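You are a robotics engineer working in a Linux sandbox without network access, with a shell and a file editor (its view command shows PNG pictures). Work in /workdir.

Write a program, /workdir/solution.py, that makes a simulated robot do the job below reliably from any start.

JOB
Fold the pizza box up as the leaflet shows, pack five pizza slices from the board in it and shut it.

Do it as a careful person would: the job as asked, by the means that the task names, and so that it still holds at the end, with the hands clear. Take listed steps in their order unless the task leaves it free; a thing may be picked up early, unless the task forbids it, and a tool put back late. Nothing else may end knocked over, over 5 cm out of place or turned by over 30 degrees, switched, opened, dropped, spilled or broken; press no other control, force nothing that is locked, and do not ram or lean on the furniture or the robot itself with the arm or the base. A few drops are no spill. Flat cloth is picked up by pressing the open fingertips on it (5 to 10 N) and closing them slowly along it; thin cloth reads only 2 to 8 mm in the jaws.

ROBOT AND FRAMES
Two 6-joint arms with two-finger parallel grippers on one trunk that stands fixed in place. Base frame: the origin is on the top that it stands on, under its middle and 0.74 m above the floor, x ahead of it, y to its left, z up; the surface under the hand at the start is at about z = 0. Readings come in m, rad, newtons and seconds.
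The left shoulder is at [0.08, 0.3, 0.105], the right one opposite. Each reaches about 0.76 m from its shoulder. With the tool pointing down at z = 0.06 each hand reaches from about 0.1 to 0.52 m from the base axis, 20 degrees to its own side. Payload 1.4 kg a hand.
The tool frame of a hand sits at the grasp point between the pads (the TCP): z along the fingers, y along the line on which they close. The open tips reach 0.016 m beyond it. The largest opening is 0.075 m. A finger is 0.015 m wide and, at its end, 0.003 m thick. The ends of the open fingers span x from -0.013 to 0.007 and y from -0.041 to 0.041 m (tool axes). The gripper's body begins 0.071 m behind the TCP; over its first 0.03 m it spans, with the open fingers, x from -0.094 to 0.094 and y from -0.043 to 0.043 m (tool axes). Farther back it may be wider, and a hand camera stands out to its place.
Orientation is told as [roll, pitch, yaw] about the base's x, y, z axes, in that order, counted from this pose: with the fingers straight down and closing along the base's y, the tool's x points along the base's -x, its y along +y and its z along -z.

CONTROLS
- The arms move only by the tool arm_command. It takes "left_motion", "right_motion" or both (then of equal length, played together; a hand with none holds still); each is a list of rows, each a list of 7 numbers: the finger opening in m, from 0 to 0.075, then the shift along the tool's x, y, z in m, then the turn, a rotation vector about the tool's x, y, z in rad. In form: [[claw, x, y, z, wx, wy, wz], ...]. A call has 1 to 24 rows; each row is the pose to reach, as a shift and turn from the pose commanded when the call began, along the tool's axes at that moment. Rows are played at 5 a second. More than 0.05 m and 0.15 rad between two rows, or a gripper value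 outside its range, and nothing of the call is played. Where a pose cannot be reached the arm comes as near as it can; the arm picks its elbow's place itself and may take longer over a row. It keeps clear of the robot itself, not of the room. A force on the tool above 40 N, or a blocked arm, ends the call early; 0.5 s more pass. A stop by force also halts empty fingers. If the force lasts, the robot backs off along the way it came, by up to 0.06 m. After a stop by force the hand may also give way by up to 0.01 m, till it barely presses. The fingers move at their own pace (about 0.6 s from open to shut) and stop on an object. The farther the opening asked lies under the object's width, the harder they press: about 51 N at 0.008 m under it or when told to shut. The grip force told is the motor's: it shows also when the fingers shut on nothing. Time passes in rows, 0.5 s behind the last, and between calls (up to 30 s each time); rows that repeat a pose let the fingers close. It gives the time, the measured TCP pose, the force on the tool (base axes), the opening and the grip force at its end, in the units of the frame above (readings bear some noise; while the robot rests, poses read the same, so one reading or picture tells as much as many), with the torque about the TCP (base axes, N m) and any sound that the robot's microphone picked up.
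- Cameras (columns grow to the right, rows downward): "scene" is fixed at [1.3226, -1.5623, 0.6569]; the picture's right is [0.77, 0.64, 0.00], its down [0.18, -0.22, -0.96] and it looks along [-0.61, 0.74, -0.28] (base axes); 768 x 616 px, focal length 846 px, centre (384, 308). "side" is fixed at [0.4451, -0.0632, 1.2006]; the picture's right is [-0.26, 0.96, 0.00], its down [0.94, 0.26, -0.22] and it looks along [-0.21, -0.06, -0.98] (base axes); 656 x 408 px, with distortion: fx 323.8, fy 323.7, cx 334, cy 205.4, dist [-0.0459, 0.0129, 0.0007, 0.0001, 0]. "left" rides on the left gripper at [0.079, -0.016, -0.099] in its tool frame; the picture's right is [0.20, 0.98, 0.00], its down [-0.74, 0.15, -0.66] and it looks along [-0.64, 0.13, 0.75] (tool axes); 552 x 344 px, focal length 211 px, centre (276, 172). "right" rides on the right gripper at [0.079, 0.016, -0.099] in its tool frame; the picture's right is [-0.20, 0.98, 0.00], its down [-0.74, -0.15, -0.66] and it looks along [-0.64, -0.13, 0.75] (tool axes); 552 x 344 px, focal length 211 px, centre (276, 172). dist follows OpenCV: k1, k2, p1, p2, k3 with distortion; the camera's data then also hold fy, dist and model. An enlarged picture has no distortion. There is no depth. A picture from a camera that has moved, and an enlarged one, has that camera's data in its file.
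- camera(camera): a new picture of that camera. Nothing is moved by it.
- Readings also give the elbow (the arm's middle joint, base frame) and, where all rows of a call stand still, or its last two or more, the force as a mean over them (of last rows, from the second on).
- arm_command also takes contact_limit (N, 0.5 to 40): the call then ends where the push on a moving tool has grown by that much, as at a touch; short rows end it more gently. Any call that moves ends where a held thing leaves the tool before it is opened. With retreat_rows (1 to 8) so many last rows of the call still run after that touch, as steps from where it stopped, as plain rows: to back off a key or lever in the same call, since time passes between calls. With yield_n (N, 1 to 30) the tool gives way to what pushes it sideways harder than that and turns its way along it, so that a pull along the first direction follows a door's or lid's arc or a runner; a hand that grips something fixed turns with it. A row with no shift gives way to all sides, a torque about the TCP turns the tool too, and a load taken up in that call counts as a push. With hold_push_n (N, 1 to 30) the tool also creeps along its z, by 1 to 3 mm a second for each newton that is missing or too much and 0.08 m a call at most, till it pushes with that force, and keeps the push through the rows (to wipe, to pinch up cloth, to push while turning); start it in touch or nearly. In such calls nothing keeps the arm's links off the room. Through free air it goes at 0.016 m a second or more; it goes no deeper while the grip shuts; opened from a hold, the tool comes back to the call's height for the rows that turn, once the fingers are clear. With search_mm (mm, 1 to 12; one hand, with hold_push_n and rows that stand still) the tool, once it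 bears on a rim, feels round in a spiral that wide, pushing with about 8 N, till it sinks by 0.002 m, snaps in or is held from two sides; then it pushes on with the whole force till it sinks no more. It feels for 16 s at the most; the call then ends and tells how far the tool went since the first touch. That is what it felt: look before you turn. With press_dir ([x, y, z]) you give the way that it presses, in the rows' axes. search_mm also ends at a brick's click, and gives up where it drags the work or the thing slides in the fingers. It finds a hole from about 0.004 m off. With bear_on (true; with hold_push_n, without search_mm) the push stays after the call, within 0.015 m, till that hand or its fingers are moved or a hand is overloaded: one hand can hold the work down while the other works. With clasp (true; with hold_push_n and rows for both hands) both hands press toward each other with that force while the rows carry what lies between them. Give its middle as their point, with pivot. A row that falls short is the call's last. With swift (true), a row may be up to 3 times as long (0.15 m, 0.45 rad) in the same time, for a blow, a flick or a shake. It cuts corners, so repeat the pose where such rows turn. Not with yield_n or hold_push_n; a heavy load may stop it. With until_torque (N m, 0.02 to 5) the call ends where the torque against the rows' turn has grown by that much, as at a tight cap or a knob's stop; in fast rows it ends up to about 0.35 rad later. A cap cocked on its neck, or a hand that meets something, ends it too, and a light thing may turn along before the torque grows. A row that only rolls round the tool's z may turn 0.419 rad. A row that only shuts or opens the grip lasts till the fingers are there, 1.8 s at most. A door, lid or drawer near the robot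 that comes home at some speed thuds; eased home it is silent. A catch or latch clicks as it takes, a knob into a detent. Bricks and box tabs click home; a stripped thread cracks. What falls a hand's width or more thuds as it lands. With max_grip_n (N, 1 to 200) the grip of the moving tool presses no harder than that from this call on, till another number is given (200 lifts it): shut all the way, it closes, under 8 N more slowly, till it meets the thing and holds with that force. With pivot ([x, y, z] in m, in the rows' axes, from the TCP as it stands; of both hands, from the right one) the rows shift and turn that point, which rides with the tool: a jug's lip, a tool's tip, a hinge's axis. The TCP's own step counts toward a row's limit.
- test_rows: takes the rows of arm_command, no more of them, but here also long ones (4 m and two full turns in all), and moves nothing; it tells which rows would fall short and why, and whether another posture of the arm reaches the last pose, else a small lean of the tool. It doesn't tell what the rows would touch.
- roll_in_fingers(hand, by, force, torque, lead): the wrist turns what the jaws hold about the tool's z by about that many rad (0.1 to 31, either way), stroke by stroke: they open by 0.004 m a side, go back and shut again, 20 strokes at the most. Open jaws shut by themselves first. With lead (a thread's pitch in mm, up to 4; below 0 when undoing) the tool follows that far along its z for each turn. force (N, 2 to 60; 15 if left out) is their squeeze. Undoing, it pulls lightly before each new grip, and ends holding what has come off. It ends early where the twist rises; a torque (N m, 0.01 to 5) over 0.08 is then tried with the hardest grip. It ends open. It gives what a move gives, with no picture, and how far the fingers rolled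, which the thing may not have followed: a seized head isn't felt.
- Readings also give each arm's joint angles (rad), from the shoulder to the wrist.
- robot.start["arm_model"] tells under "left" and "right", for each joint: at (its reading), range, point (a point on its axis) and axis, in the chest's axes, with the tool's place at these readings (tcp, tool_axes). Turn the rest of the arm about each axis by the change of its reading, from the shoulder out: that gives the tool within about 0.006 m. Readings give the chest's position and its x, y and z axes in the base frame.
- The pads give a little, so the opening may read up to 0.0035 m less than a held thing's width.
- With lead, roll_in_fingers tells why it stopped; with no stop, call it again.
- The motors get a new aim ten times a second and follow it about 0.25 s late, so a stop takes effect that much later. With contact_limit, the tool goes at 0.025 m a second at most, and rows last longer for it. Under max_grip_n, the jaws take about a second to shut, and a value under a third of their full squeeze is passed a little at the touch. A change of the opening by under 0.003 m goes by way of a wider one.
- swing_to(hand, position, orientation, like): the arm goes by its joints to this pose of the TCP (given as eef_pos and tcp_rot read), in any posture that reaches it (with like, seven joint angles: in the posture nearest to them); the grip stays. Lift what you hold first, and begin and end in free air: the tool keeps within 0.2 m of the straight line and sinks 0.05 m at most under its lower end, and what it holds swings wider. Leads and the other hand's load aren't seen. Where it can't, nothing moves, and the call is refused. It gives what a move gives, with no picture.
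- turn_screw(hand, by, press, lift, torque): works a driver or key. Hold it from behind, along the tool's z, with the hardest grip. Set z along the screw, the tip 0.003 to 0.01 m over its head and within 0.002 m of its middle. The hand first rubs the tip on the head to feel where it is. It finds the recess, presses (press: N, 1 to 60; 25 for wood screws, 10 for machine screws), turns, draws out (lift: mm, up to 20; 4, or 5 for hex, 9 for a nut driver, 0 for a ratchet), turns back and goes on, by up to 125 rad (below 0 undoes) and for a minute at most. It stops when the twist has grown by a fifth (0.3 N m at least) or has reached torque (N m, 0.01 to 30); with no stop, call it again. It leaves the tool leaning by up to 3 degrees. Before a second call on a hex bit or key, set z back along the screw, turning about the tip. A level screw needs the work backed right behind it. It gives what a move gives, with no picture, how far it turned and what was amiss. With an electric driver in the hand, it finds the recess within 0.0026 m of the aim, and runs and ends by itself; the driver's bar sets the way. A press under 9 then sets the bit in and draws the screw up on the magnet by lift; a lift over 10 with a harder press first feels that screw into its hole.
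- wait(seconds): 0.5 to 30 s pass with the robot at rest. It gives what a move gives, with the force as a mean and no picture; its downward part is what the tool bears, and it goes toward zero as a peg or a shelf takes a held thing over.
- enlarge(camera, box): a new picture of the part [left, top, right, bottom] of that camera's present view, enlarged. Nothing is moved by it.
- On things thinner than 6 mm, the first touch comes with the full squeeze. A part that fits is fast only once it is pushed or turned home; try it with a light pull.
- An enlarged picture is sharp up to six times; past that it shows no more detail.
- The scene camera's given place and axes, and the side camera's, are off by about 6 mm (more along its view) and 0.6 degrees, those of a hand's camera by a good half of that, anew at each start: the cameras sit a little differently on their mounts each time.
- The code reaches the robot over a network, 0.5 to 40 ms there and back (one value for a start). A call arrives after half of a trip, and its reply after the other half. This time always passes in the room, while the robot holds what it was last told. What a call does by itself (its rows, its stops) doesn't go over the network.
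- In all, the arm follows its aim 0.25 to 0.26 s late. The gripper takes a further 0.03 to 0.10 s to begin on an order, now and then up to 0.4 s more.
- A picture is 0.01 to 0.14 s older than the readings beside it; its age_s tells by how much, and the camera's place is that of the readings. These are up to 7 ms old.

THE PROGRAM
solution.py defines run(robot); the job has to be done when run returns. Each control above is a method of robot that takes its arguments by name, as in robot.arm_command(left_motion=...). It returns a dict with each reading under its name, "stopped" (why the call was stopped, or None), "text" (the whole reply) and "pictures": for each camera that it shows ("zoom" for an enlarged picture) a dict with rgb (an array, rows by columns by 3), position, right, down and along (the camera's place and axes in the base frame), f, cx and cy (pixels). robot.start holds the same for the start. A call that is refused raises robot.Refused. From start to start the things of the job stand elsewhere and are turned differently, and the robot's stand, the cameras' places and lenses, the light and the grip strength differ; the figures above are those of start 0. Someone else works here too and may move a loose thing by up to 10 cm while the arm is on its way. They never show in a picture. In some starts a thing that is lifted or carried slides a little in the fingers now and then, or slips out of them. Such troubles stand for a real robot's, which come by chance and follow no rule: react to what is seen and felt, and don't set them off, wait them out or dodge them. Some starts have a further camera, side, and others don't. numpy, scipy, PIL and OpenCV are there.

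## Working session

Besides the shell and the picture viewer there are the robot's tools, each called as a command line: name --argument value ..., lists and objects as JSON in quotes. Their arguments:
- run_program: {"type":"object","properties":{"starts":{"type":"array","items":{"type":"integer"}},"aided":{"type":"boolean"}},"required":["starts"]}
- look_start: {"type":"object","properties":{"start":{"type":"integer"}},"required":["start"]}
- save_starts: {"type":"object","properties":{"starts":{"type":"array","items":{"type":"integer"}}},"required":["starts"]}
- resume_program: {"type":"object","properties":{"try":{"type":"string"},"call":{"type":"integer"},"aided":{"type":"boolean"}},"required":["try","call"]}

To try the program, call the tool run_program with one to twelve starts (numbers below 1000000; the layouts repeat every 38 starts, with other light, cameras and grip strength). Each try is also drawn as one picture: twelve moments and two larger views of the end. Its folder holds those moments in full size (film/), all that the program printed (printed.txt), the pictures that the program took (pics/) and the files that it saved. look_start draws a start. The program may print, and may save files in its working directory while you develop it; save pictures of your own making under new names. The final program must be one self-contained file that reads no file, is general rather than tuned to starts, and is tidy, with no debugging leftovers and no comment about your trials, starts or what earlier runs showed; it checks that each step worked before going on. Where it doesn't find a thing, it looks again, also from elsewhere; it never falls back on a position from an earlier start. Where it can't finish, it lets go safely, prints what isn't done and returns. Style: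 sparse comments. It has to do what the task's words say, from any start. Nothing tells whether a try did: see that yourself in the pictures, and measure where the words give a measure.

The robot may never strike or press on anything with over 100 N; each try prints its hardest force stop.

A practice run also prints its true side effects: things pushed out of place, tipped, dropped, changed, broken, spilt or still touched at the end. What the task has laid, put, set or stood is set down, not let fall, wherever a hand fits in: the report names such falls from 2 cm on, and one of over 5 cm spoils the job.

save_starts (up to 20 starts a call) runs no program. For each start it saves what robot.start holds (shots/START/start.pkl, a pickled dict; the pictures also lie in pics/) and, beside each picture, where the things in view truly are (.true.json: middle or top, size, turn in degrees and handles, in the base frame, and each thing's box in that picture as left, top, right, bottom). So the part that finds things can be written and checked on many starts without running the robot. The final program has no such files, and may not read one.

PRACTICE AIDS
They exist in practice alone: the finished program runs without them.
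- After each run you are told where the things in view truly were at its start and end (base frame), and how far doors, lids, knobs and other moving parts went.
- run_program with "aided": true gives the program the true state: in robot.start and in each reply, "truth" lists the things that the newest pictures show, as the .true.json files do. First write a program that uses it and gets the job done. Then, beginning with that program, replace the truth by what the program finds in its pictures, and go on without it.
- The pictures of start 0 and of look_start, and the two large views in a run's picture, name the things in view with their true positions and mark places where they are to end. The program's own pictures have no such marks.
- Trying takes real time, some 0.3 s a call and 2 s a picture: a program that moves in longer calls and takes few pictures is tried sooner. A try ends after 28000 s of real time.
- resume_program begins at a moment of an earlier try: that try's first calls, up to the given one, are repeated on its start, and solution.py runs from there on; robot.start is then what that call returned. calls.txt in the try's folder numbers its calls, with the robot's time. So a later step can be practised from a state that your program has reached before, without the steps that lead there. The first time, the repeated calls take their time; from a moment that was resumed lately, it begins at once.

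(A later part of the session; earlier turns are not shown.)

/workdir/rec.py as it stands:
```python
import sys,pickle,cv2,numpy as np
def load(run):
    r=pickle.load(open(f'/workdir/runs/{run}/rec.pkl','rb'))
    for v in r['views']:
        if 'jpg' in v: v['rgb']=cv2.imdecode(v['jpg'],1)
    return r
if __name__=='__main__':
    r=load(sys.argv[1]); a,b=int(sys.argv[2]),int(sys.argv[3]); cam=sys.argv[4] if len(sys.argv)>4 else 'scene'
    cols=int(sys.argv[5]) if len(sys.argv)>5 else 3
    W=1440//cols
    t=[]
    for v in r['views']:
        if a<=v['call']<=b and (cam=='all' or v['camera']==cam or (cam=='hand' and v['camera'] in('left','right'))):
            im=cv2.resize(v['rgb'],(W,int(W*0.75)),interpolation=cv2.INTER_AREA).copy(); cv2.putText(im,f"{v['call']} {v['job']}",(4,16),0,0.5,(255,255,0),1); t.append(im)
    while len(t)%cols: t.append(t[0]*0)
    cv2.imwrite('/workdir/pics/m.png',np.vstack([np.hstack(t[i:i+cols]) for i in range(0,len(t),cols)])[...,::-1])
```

View /workdir/pics/m.png

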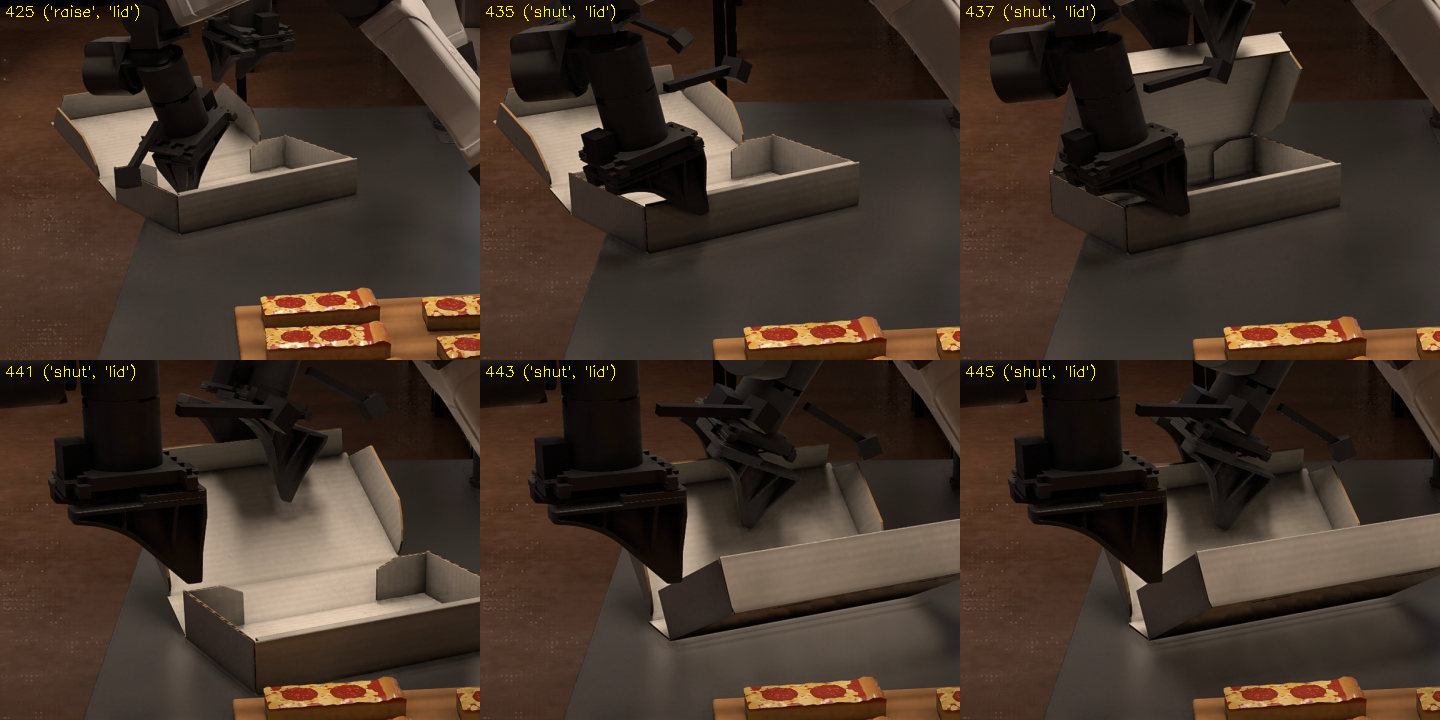

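```bash
cd /workdir; python3 rec.py 044_start90 470 490 scene 3; for s in 77 87 52; do echo == $s; awk "/shut', 'lid/,0" runs/044_start$s/log.txt | grep -v -e TEXT -e 'fit' -e stopped | cut -c1-160 | head -32; done
```

```text
== 77
# ('shut', 'lid') right cost 0.6 call 477 t=848 cpu 1.4
  hold l tip=76,-70,29 w=9 e=0,-0,-0 F=-3,2,0 g=38 box=316,-97,2 -246 t0 
   check 0.49 moved [1.3 1.2] err [-0.2  4.4]
  r tip=-247,9,55 w=75 e=-1,0,0 F=-0,-1,1 g=0 
  r tip=3,8,148 w=75 e=1,1,2 F=2,-1,3 g=0 box=314,-95,2 -247 t0 lid=27
  r tip=40,4,94 w=75 e=-1,0,1 F=-0,-2,8 g=0 box=287,-10,2 -258 t0 back=43 lid=70
  r tip=16,9,91 w=73 e=-8,2,6 F=3,-0,27 g=54 box=286,-3,1 -258 t0 flap=95 lid=73
  hold l tip=80,0,27 w=9 e=0,1,0 F=1,-2,-1 g=38 box=285,-2,14 -259 t1 back=32 flap=78 lid=30
# drag left [284.4 -59.3 102.7] cpu 11.3
# ('shut', 'lid') right cost 0.6 call 509 t=916 cpu 1.0
  hold l tip=77,-70,30 w=9 e=0,-0,-0 F=1,-1,3 g=38 box=284,-57,2 -258 t0 
   check 0.49 moved [2.7 1.7] err [-1.5  2.9]
  r tip=-143,6,169 w=75 e=-0,-1,1 F=1,-2,4 g=0 lid=53
  r tip=-31,-11,158 w=75 e=-7,-8,0 F=-2,-13,25 g=0 box=284,-46,1 -259 t0 lid=89
  hold l tip=78,0,27 w=9 e=0,0,0 F=0,-0,2 g=38 box=283,-5,2 -258 t0 
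# drag left [278.2 -61.4 102.7] cpu 6.9
# ('shut', 'lid') right cost 0.6 call 537 t=973 cpu 1.6
  hold l tip=76,-71,29 w=9 e=0,-0,-0 F=0,-0,1 g=38 box=286,-66,2 -259 t0 
   check 0.48 moved [0.8 1.5] err [-3.3  5.3]
  r tip=-88,18,171 w=75 e=0,3,0 F=-1,-0,6 g=0 box=287,-66,2 -258 t0 flap=79 lid=88
  r tip=7,9,151 w=75 e=1,1,2 F=-1,-1,-2 g=0 flap=83
  r tip=49,3,93 w=75 e=1,1,1 F=0,-0,1 g=0 back=19 lid=50
  r tip=33,-1,76 w=53 e=-1,1,0 F=-1,-3,-0 g=0 
  r tip=33,-1,64 w=49 e=-2,0,-1 F=1,3,-0 g=0 
  r tip=56,7,45 w=75 e=-0,2,-0 F=-0,1,1 g=0 box=286,-63,2 -258 t0 
  r tip=59,0,60 w=75 e=1,1,-0 F=-1,-0,-1 g=0 
  r tip=62,-3,98 w=75 e=1,0,-0 F=0,0,-2 g=0 
real 1916 sim 1023 cpu 179
== 87
# ('shut', 'lid') right cost 0.6 call 395 t=660 cpu 1.9
  hold l tip=77,-71,30 w=9 e=0,-0,-0 F=-3,1,-0 g=36 box=280,1,2 -243 t0 
   check 0.43 moved [ 1.7 -2. ] err [ 2.9 -0.2]
  r tip=-243,8,57 w=75 e=0,-0,0 F=1,-0,2 g=0 box=280,0,2 -243 t0 
  r tip=2,7,150 w=75 e=0,0,1 F=0,-3,1 g=0 box=278,2,2 -244 t0 lid=24
  r tip=23,-12,102 w=75 e=-4,-6,-0 F=6,-5,9 g=1 box=208,167,3 -245 t1 back=1 lid=63
  r tip=9,-10,92 w=54 e=-7,-4,3 F=7,-6,9 g=4 flap=90 lid=70
  r tip=-3,-9,87 w=50 e=-10,-8,1 F=5,-4,20 g=8 flap=94 lid=64
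  r tip=16,2,54 w=75 e=-9,-4,0 F=8,-10,20 g=0 box=203,167,4 -244 t2 flap=128 lid=62 wing+=90
  r tip=37,1,65 w=75 e=-4,-3,-0 F=4,-5,9 g=0 flap=116 lid=69 wing+=86
  r tip=56,-5,99 w=75 e=0,-1,0 F=1,-1,-0 g=0 box=203,167,2 -242 t0 back=25 flap=98 lid=48
  hold l tip=78,3,29 w=9 e=0,1,-0 F=-1,-0,-1 g=35 box=205,165,2 -242 t0 flap=80 lid=32
# drag left [237.3 123.1 137.8] cpu 10.5
  hold l tip=84,-1,30 w=9 e=2,1,-1 F=-4,1,2 g=36 box=204,147,2 -239 t0 lid=40
# drag left [251.2 132.7 144. ] cpu 8.3
  hold l tip=85,-0,30 w=9 e=2,1,-1 F=-2,2,3 g=39 box=214,149,2 -241 t0 lid=40
# drag left [246.2 135.7 141. ] cpu 8.4
  hold l tip=83,-0,28 w=9 e=2,1,-1 F=-2,3,2 g=38 box=207,150,2 -240 t0 lid=38
# drag left [241.2 119.7 142. ] cpu 9.1
  hold l tip=88,-2,28 w=10 e=3,1,-1 F=-3,4,4 g=37 box=198,142,2 -237 t0 lid=44
# drag left [232.2 146.7 146. ] cpu 9.0
  hold l tip=1,-126,28 w=2 e=0,1,-0 F=-2,1,2 g=50 box=192,150,2 -236 t0 lid=35
# drag left [229.2 144.7 144. ] cpu 9.8
# ('shut', 'lid') right cost 1.1 call 460 t=827 cpu 1.7
  hold l tip=78,-71,28 w=9 e=0,-0,-0 F=2,-0,1 g=36 box=202,150,2 -218 t0 
   check 0.48 moved [ 1.2 -0.2] err [3.3 0.9]
  r tip=-192,64,133 w=75 e=-2,0,0 F=-0,-2,2 g=0 flap=81 lid=37
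  r tip=10,51,140 w=75 e=1,2,1 F=-0,-4,-1 g=0 box=203,150,2 -218 t0 
  r tip=50,56,94 w=75 e=-0,1,1 F=0,-0,2 g=0 
  r tip=33,48,76 w=53 e=-1,0,0 F=0,-5,-2 g=0 
  r tip=31,53,62 w=49 e=-2,-1,-1 F=-0,6,0 g=0 
  r tip=55,61,41 w=75 e=-2,2,-0 F=0,-0,0 g=0 box=200,152,2 -218 t0 back=13
== 52
# ('shut', 'lid') right cost 0.6 call 441 t=745 cpu 2.3
  hold l tip=77,-71,30 w=9 e=0,-0,-0 F=-4,2,-0 g=38 box=324,-15,2 -255 t0 
   check 0.38 moved [-1.3  1.8] err [-3.9 -2.6]
  r tip=-244,9,55 w=75 e=0,-0,1 F=0,0,0 g=0 
  r tip=4,8,149 w=75 e=1,0,2 F=-2,-4,-2 g=0 box=321,-12,2 -255 t0 lid=26
  r tip=50,3,94 w=75 e=1,1,1 F=-2,-3,-1 g=0 box=261,229,4 -257 t2 back=32 lid=7
  r tip=46,-2,76 w=55 e=3,2,0 F=-2,-3,4 g=9 box=271,231,37 -260 t27 back=30 lid=44
  r tip=40,-2,68 w=52 e=1,-1,-2 F=-2,2,10 g=15 box=274,228,41 -261 t30 
  r tip=53,11,41 w=75 e=-1,3,-0 F=0,-0,2 g=1 box=269,251,30 -261 t21 lid=18
  r tip=59,1,60 w=75 e=0,1,-0 F=-0,1,-2 g=0 box=267,255,22 -260 t15 
  r tip=61,-1,98 w=75 e=1,0,-0 F=-1,1,-2 g=0 box=267,258,2 -260 t0 
  hold l tip=1,-125,29 w=2 e=-0,0,0 F=1,0,-0 g=36 box=265,257,2 -260 t0 
# drag left [235.4 155.6 150.2] cpu 8.9
  hold l tip=2,-127,30 w=2 e=0,0,0 F=-3,0,0 g=37 box=221,199,2 -225 t0 
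# drag left [248.4 138.2 145.4] cpu 9.4
SNAG no place for the box
  hold l tip=0,-127,31 w=2 e=0,0,0 F=-2,1,-1 g=37 box=233,198,2 -230 t0 
# drag left [240.4 156.5 150.3] cpu 9.4
  hold l tip=-1,-127,30 w=2 e=0,0,0 F=0,0,1 g=37 box=234,179,2 -221 t0 
# drag left [222.1 158.6 149.6] cpu 9.5
# ('shut', 'lid') right cost 1.1 call 494 t=871 cpu 0.9
  hold l tip=77,-69,30 w=9 e=0,0,-0 F=2,2,-0 g=40 box=223,173,2 -218 t0 
   check 0.47 moved [ 0.6 -0.4] err [ 0.3 -0.6]
  r tip=-158,69,161 w=75 e=-3,-0,-1 F=4,-5,7 g=1 box=221,175,2 -217 t0 lid=41
  r tip=-1,58,150 w=75 e=-0,-0,1 F=2,-2,4 g=2 box=214,177,2 -220 t0 lid=62 wing+=72
  r tip=16,54,101 w=75 e=-4,-6,1 F=4,-5,13 g=2 box=200,191,2 -229 t0 back=62 flap=82 lid=60 wing+=69
  r tip=6,49,91 w=53 e=-6,-6,2 F=-0,-6,-1 g=1 box=201,192,2 -228 t0 back=56 flap=91 lid=74 wing+=60
  r tip=-8,54,76 w=51 e=-9,-10,-0 F=4,-3,7 g=13 box=198,193,2 -228 t0 back=28 flap=89 lid=99
  r tip=4,58,47 w=75 e=-9,-10,-2 F=8,-5,10 g=1 box=193,194,3 -225 t1 back=5 flap=84 lid=128 wing+=41
  r tip=6,57,61 w=75 e=-9,-10,-2 F=6,-7,3 g=1 back=18 lid=114 wing+=58
  r tip=27,50,99 w=75 e=-4,-6,-0 F=5,-4,0 g=1 box=194,197,3 -223 t1 back=68 lid=59
SNAG no wall to drag the box by
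```

View /workdir/pics/m.png

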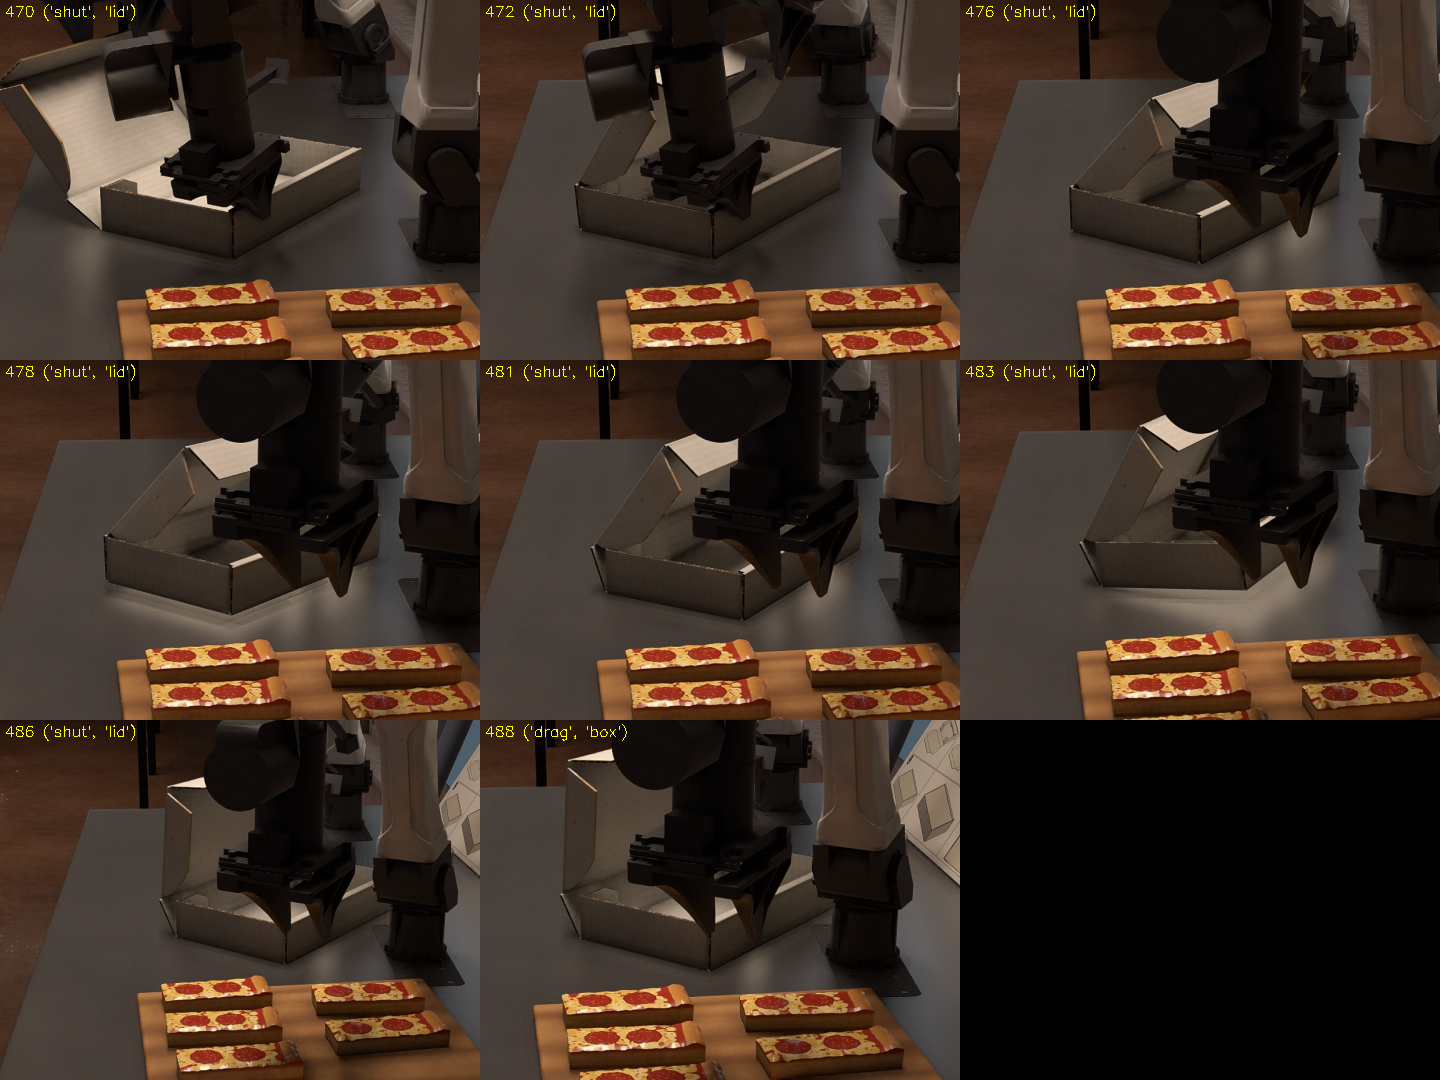

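```bash
cd /workdir; for s in 44 82; do echo == $s; grep -e '^cal' runs/044_start$s/log.txt | tail -2;  awk "/pry', 'side-/,0" runs/044_start$s/log.txt | grep -v -e TEXT | cut -c1-140 | head -32; done; echo; grep -A8 -m1 "pry', 'wing-" runs/044_start39/log.txt | cut -c1-330; awk "/pack3/,0" runs/044_start42/log.txt | cut -c1-220 | head -30
```

```text
== 44
cal right 0.73 [-8.8  0.1] [ 1.3 -1.3 -0.7]
cal right 0.78 [-8.8 -0.3] [ 1.9 -0.9 -2.4]
# ('pry', 'side-') left cost 0.0 call 60 t=85 cpu 0.3
   check 0.81 moved [5.5 0.7] err [0.9 0.3]
  l tip=37,-143,0 w=75 e=0,0,0 F=1,-1,12 g=0 
  l tip=34,-144,-5 w=74 e=1,2,-0 F=5,2,30 g=0 
  l tip=35,-140,-6 w=70 e=1,2,-0 F=-1,-1,28 g=14 box=220,52,2 -39 t0 
  l tip=37,-115,12 w=29 e=4,-2,1 F=0,-1,14 g=0 box=221,56,2 -38 t0 side-=5
  l tip=48,-165,63 w=74 e=-3,1,-1 F=-1,3,-1 g=0 
   fit 0.86 err [1.4 0.9] -0.5  tip= 
# ('pry', 'side-') left cost 0.0 call 72 t=101 cpu 0.2
   check 0.82 moved [ 0.1 -2.2] err [ 1.4 -1.3]
  l tip=38,-143,-0 w=74 e=0,0,0 F=1,-1,9 g=0 
  l tip=35,-143,-5 w=74 e=1,2,-0 F=4,4,29 g=0 
  l tip=36,-138,-7 w=70 e=1,1,-0 F=-3,-4,29 g=15 box=220,54,2 -38 t0 
  l tip=37,-114,9 w=20 e=4,-3,1 F=2,0,13 g=0 box=220,56,2 -38 t0 side-=14
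  l tip=46,-164,61 w=75 e=-3,1,-1 F=-1,3,-1 g=0 
   fit 0.79 err [1.  3.5] 0.2  tip= 
# ('pry', 'side-') left cost 0.0 call 83 t=114 cpu 0.3
   check 0.8 moved [ 0.5 -4.9] err [ 1.6 -1.4]
  l tip=38,-139,0 w=75 e=0,0,0 F=0,-2,9 g=0 
  l tip=36,-139,-3 w=75 e=1,0,0 F=-1,-1,28 g=0 
  l tip=36,-134,-4 w=72 e=1,0,0 F=-4,-8,29 g=15 
  l tip=36,-112,13 w=33 e=4,-1,1 F=1,2,16 g=0 box=218,59,2 -36 t0 side-=15
  l tip=46,-164,62 w=75 e=-3,1,-1 F=-1,3,-1 g=0 box=218,57,2 -36 t0 
   fit 0.86 err [0.9 2.3] -0.5  tip= 
# ('pry', 'side-') left cost 0.0 call 94 t=126 cpu 0.2
   check 0.78 moved [ 0.3 -3.9] err [ 1.2 -1.6]
  l tip=37,-138,1 w=75 e=0,0,0 F=-1,3,6 g=0 
  l tip=37,-138,-2 w=75 e=1,0,-0 F=-0,-1,27 g=0 
  l tip=36,-134,-4 w=73 e=2,0,-0 F=-4,-4,27 g=16 
  l tip=35,-113,16 w=44 e=3,-0,1 F=2,5,20 g=0 box=216,60,2 -35 t0 
  l tip=47,-164,61 w=75 e=-3,0,-1 F=-1,3,-1 g=0 box=216,57,2 -35 t0 
   fit 0.88 err [0.9 1.9] -0.5  tip= 
== 82
cal right 0.78 [-10.4   0. ] [1.2 1.2 1. ]
cal right 0.87 [-10.4  -0.5] [1.9 1.5 0.5]
# ('pry', 'side-') left cost 0.0 call 70 t=97 cpu 0.1
   check 0.82 moved [4.1 0.4] err [ 1.8 -0.2]
  l tip=37,-143,0 w=74 e=0,0,0 F=1,-1,11 g=0 
  l tip=35,-144,-5 w=74 e=1,2,-0 F=4,4,28 g=0 
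  l tip=36,-140,-5 w=69 e=1,2,-0 F=-2,-5,30 g=16 box=207,41,2 -41 t0 
  l tip=38,-117,13 w=36 e=4,-2,1 F=-2,0,16 g=0 box=208,44,2 -40 t0 side-=11
  l tip=47,-163,62 w=74 e=-3,1,-1 F=-0,3,-0 g=0 
   fit 0.89 err [0.7 0.8] 0.2  tip= 
# ('pry', 'side-') left cost 0.0 call 82 t=114 cpu 0.0
   check 0.85 moved [ 0.8 -2.2] err [ 1.5 -1.4]
  l tip=39,-142,1 w=74 e=0,0,0 F=-1,-1,8 g=0 
  l tip=37,-141,-4 w=74 e=1,0,0 F=1,-4,30 g=0 
  l tip=37,-136,-4 w=69 e=1,0,-0 F=-4,-8,30 g=16 
  l tip=37,-118,16 w=44 e=3,-0,1 F=1,0,22 g=0 box=207,46,2 -39 t0 side-=14
  l tip=46,-164,64 w=75 e=-4,1,-1 F=-1,3,0 g=0 
   fit 0.91 err [1.5 2.5] 0.1  tip= 
# ('press', 'side+') left cost 0.4 call 93 t=126 cpu 0.2
   check 0.81 moved [-0.4 -3.8] err [ 1.2 -1.3]
  l tip=-1,120,2 w=75 e=0,0,0 F=2,-0,9 g=0 
  l tip=-0,94,10 w=10 e=2,-1,-1 F=2,4,12 g=5 box=197,39,2 -40 t0 ear+=-6 heel+=-6 side+=138
  l tip=8,130,61 w=74 e=-0,-2,0 F=1,-1,-1 g=0 box=196,38,2 -40 t0 ear+=-1 heel+=-1 side+=81
   fit 0.83 err [0.5 0.4] -0.7  tip= 
# ('pry', 'side-') left cost 0.0 call 103 t=144 cpu 0.0
   check 0.84 moved [ 0.7 -0.9] err [ 1.2 -0.6]
  l tip=39,-138,1 w=74 e=0,0,0 F=0,-2,8 g=0 
  l tip=37,-138,-3 w=74 e=1,0,-0 F=0,-1,28 g=0 
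  l tip=38,-133,-4 w=73 e=2,-0,-0 F=-5,-5,29 g=15 
  l tip=37,-115,17 w=46 e=3,-0,1 F=4,3,21 g=0 box=195,41,2 -39 t0 
  l tip=46,-164,62 w=75 e=-3,1,-1 F=-1,3,0 g=0 box=195,40,2 -39 t0 
   fit 0.91 err [1.2 1.5] -0.3  tip= 
# ('pry', 'side-') left cost 0.0 call 114 t=158 cpu 0.0
   check 0.84 moved [ 0.3 -3.1] err [ 1.6 -1.6]

# ('pry', 'wing-') left cost 0.0 call 266 t=474 cpu 0.6
   check 0.7 moved [-2.   1.9] err [1.3 2.7]
  l tip=-237,-132,0 w=75 e=0,0,0 F=1,-3,14 g=0 
   TEXT left hand out of reach, approached as far as the arm can: row 4 (row 4: the arm would meet the robot's body; short by 0.004 m and 0.017 rad)
SNAG out of reach
   fit 0.73 err [-0.7  3.6] 0.5  tip= 
# ('press', 'flap') right cost 0.3 call 276 t=488 cpu 0.4
   check 0.58 moved [ 3.3 -1.3] err [2.5 2.3]
  r tip=-279,-40,2 w=75 e=0,0,0 F=2,1,6 g=0 
# ('pack3', 'slice') right cost 0.0 call 429 t=790 cpu 0.1
   check 0.64 moved [1.2 0.1] err [0.1 1.2]
  r tip=-3,-17,41 w=35 e=-0,0,-1 F=-1,0,2 g=4 
  r tip=-4,-44,14 w=35 e=-0,0,-1 F=-1,-0,0 g=5 
  r tip=-3,-48,80 w=51 e=0,-0,-1 F=-1,0,-0 g=0 
   fit 0.63 err [-1.5  0.5] -0.5  tip= 
   slices 1 [(-4.0, 89.0, 13.0, 1), (3.0, 42.0, 13.0, 1), (0.0, -97.0, 13.0, 0), (1.0, -45.0, 13.0, 0)]
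# ('pack4', 'slice') right cost 0.0 call 442 t=811 cpu 0.1
   check 0.67 moved [1.4 0.9] err [-0.1  1.4]
  r tip=-5,3,41 w=37 e=-0,0,-0 F=-0,1,1 g=5 
   stopped: stopped in row 9 (right hand): the held thing left the tool; the commanded pose is now the measured one
   TEXT stopped in row 9 (right hand): the held thing left the tool; the commanded pose is now the measured one
SNAG stopped in row 9 (right hand): the held thing left the tool; the commanded pose is now the measured one
   fit 0.63 err [-0.6  0.1] -0.5  tip= 
   slices 0 [(-4.0, 89.0, 13.0, 1), (3.0, 42.0, 13.0, 1), (0.0, -97.0, 13.0, 0), (1.0, -46.0, 13.0, 0), (-4.0, -5.0, 13.0, 0)]
SNAG no place for the box
   fit 0.6 err [-0.5  0.2] -0.5  tip= 
real 1541 sim 827 cpu 124
```

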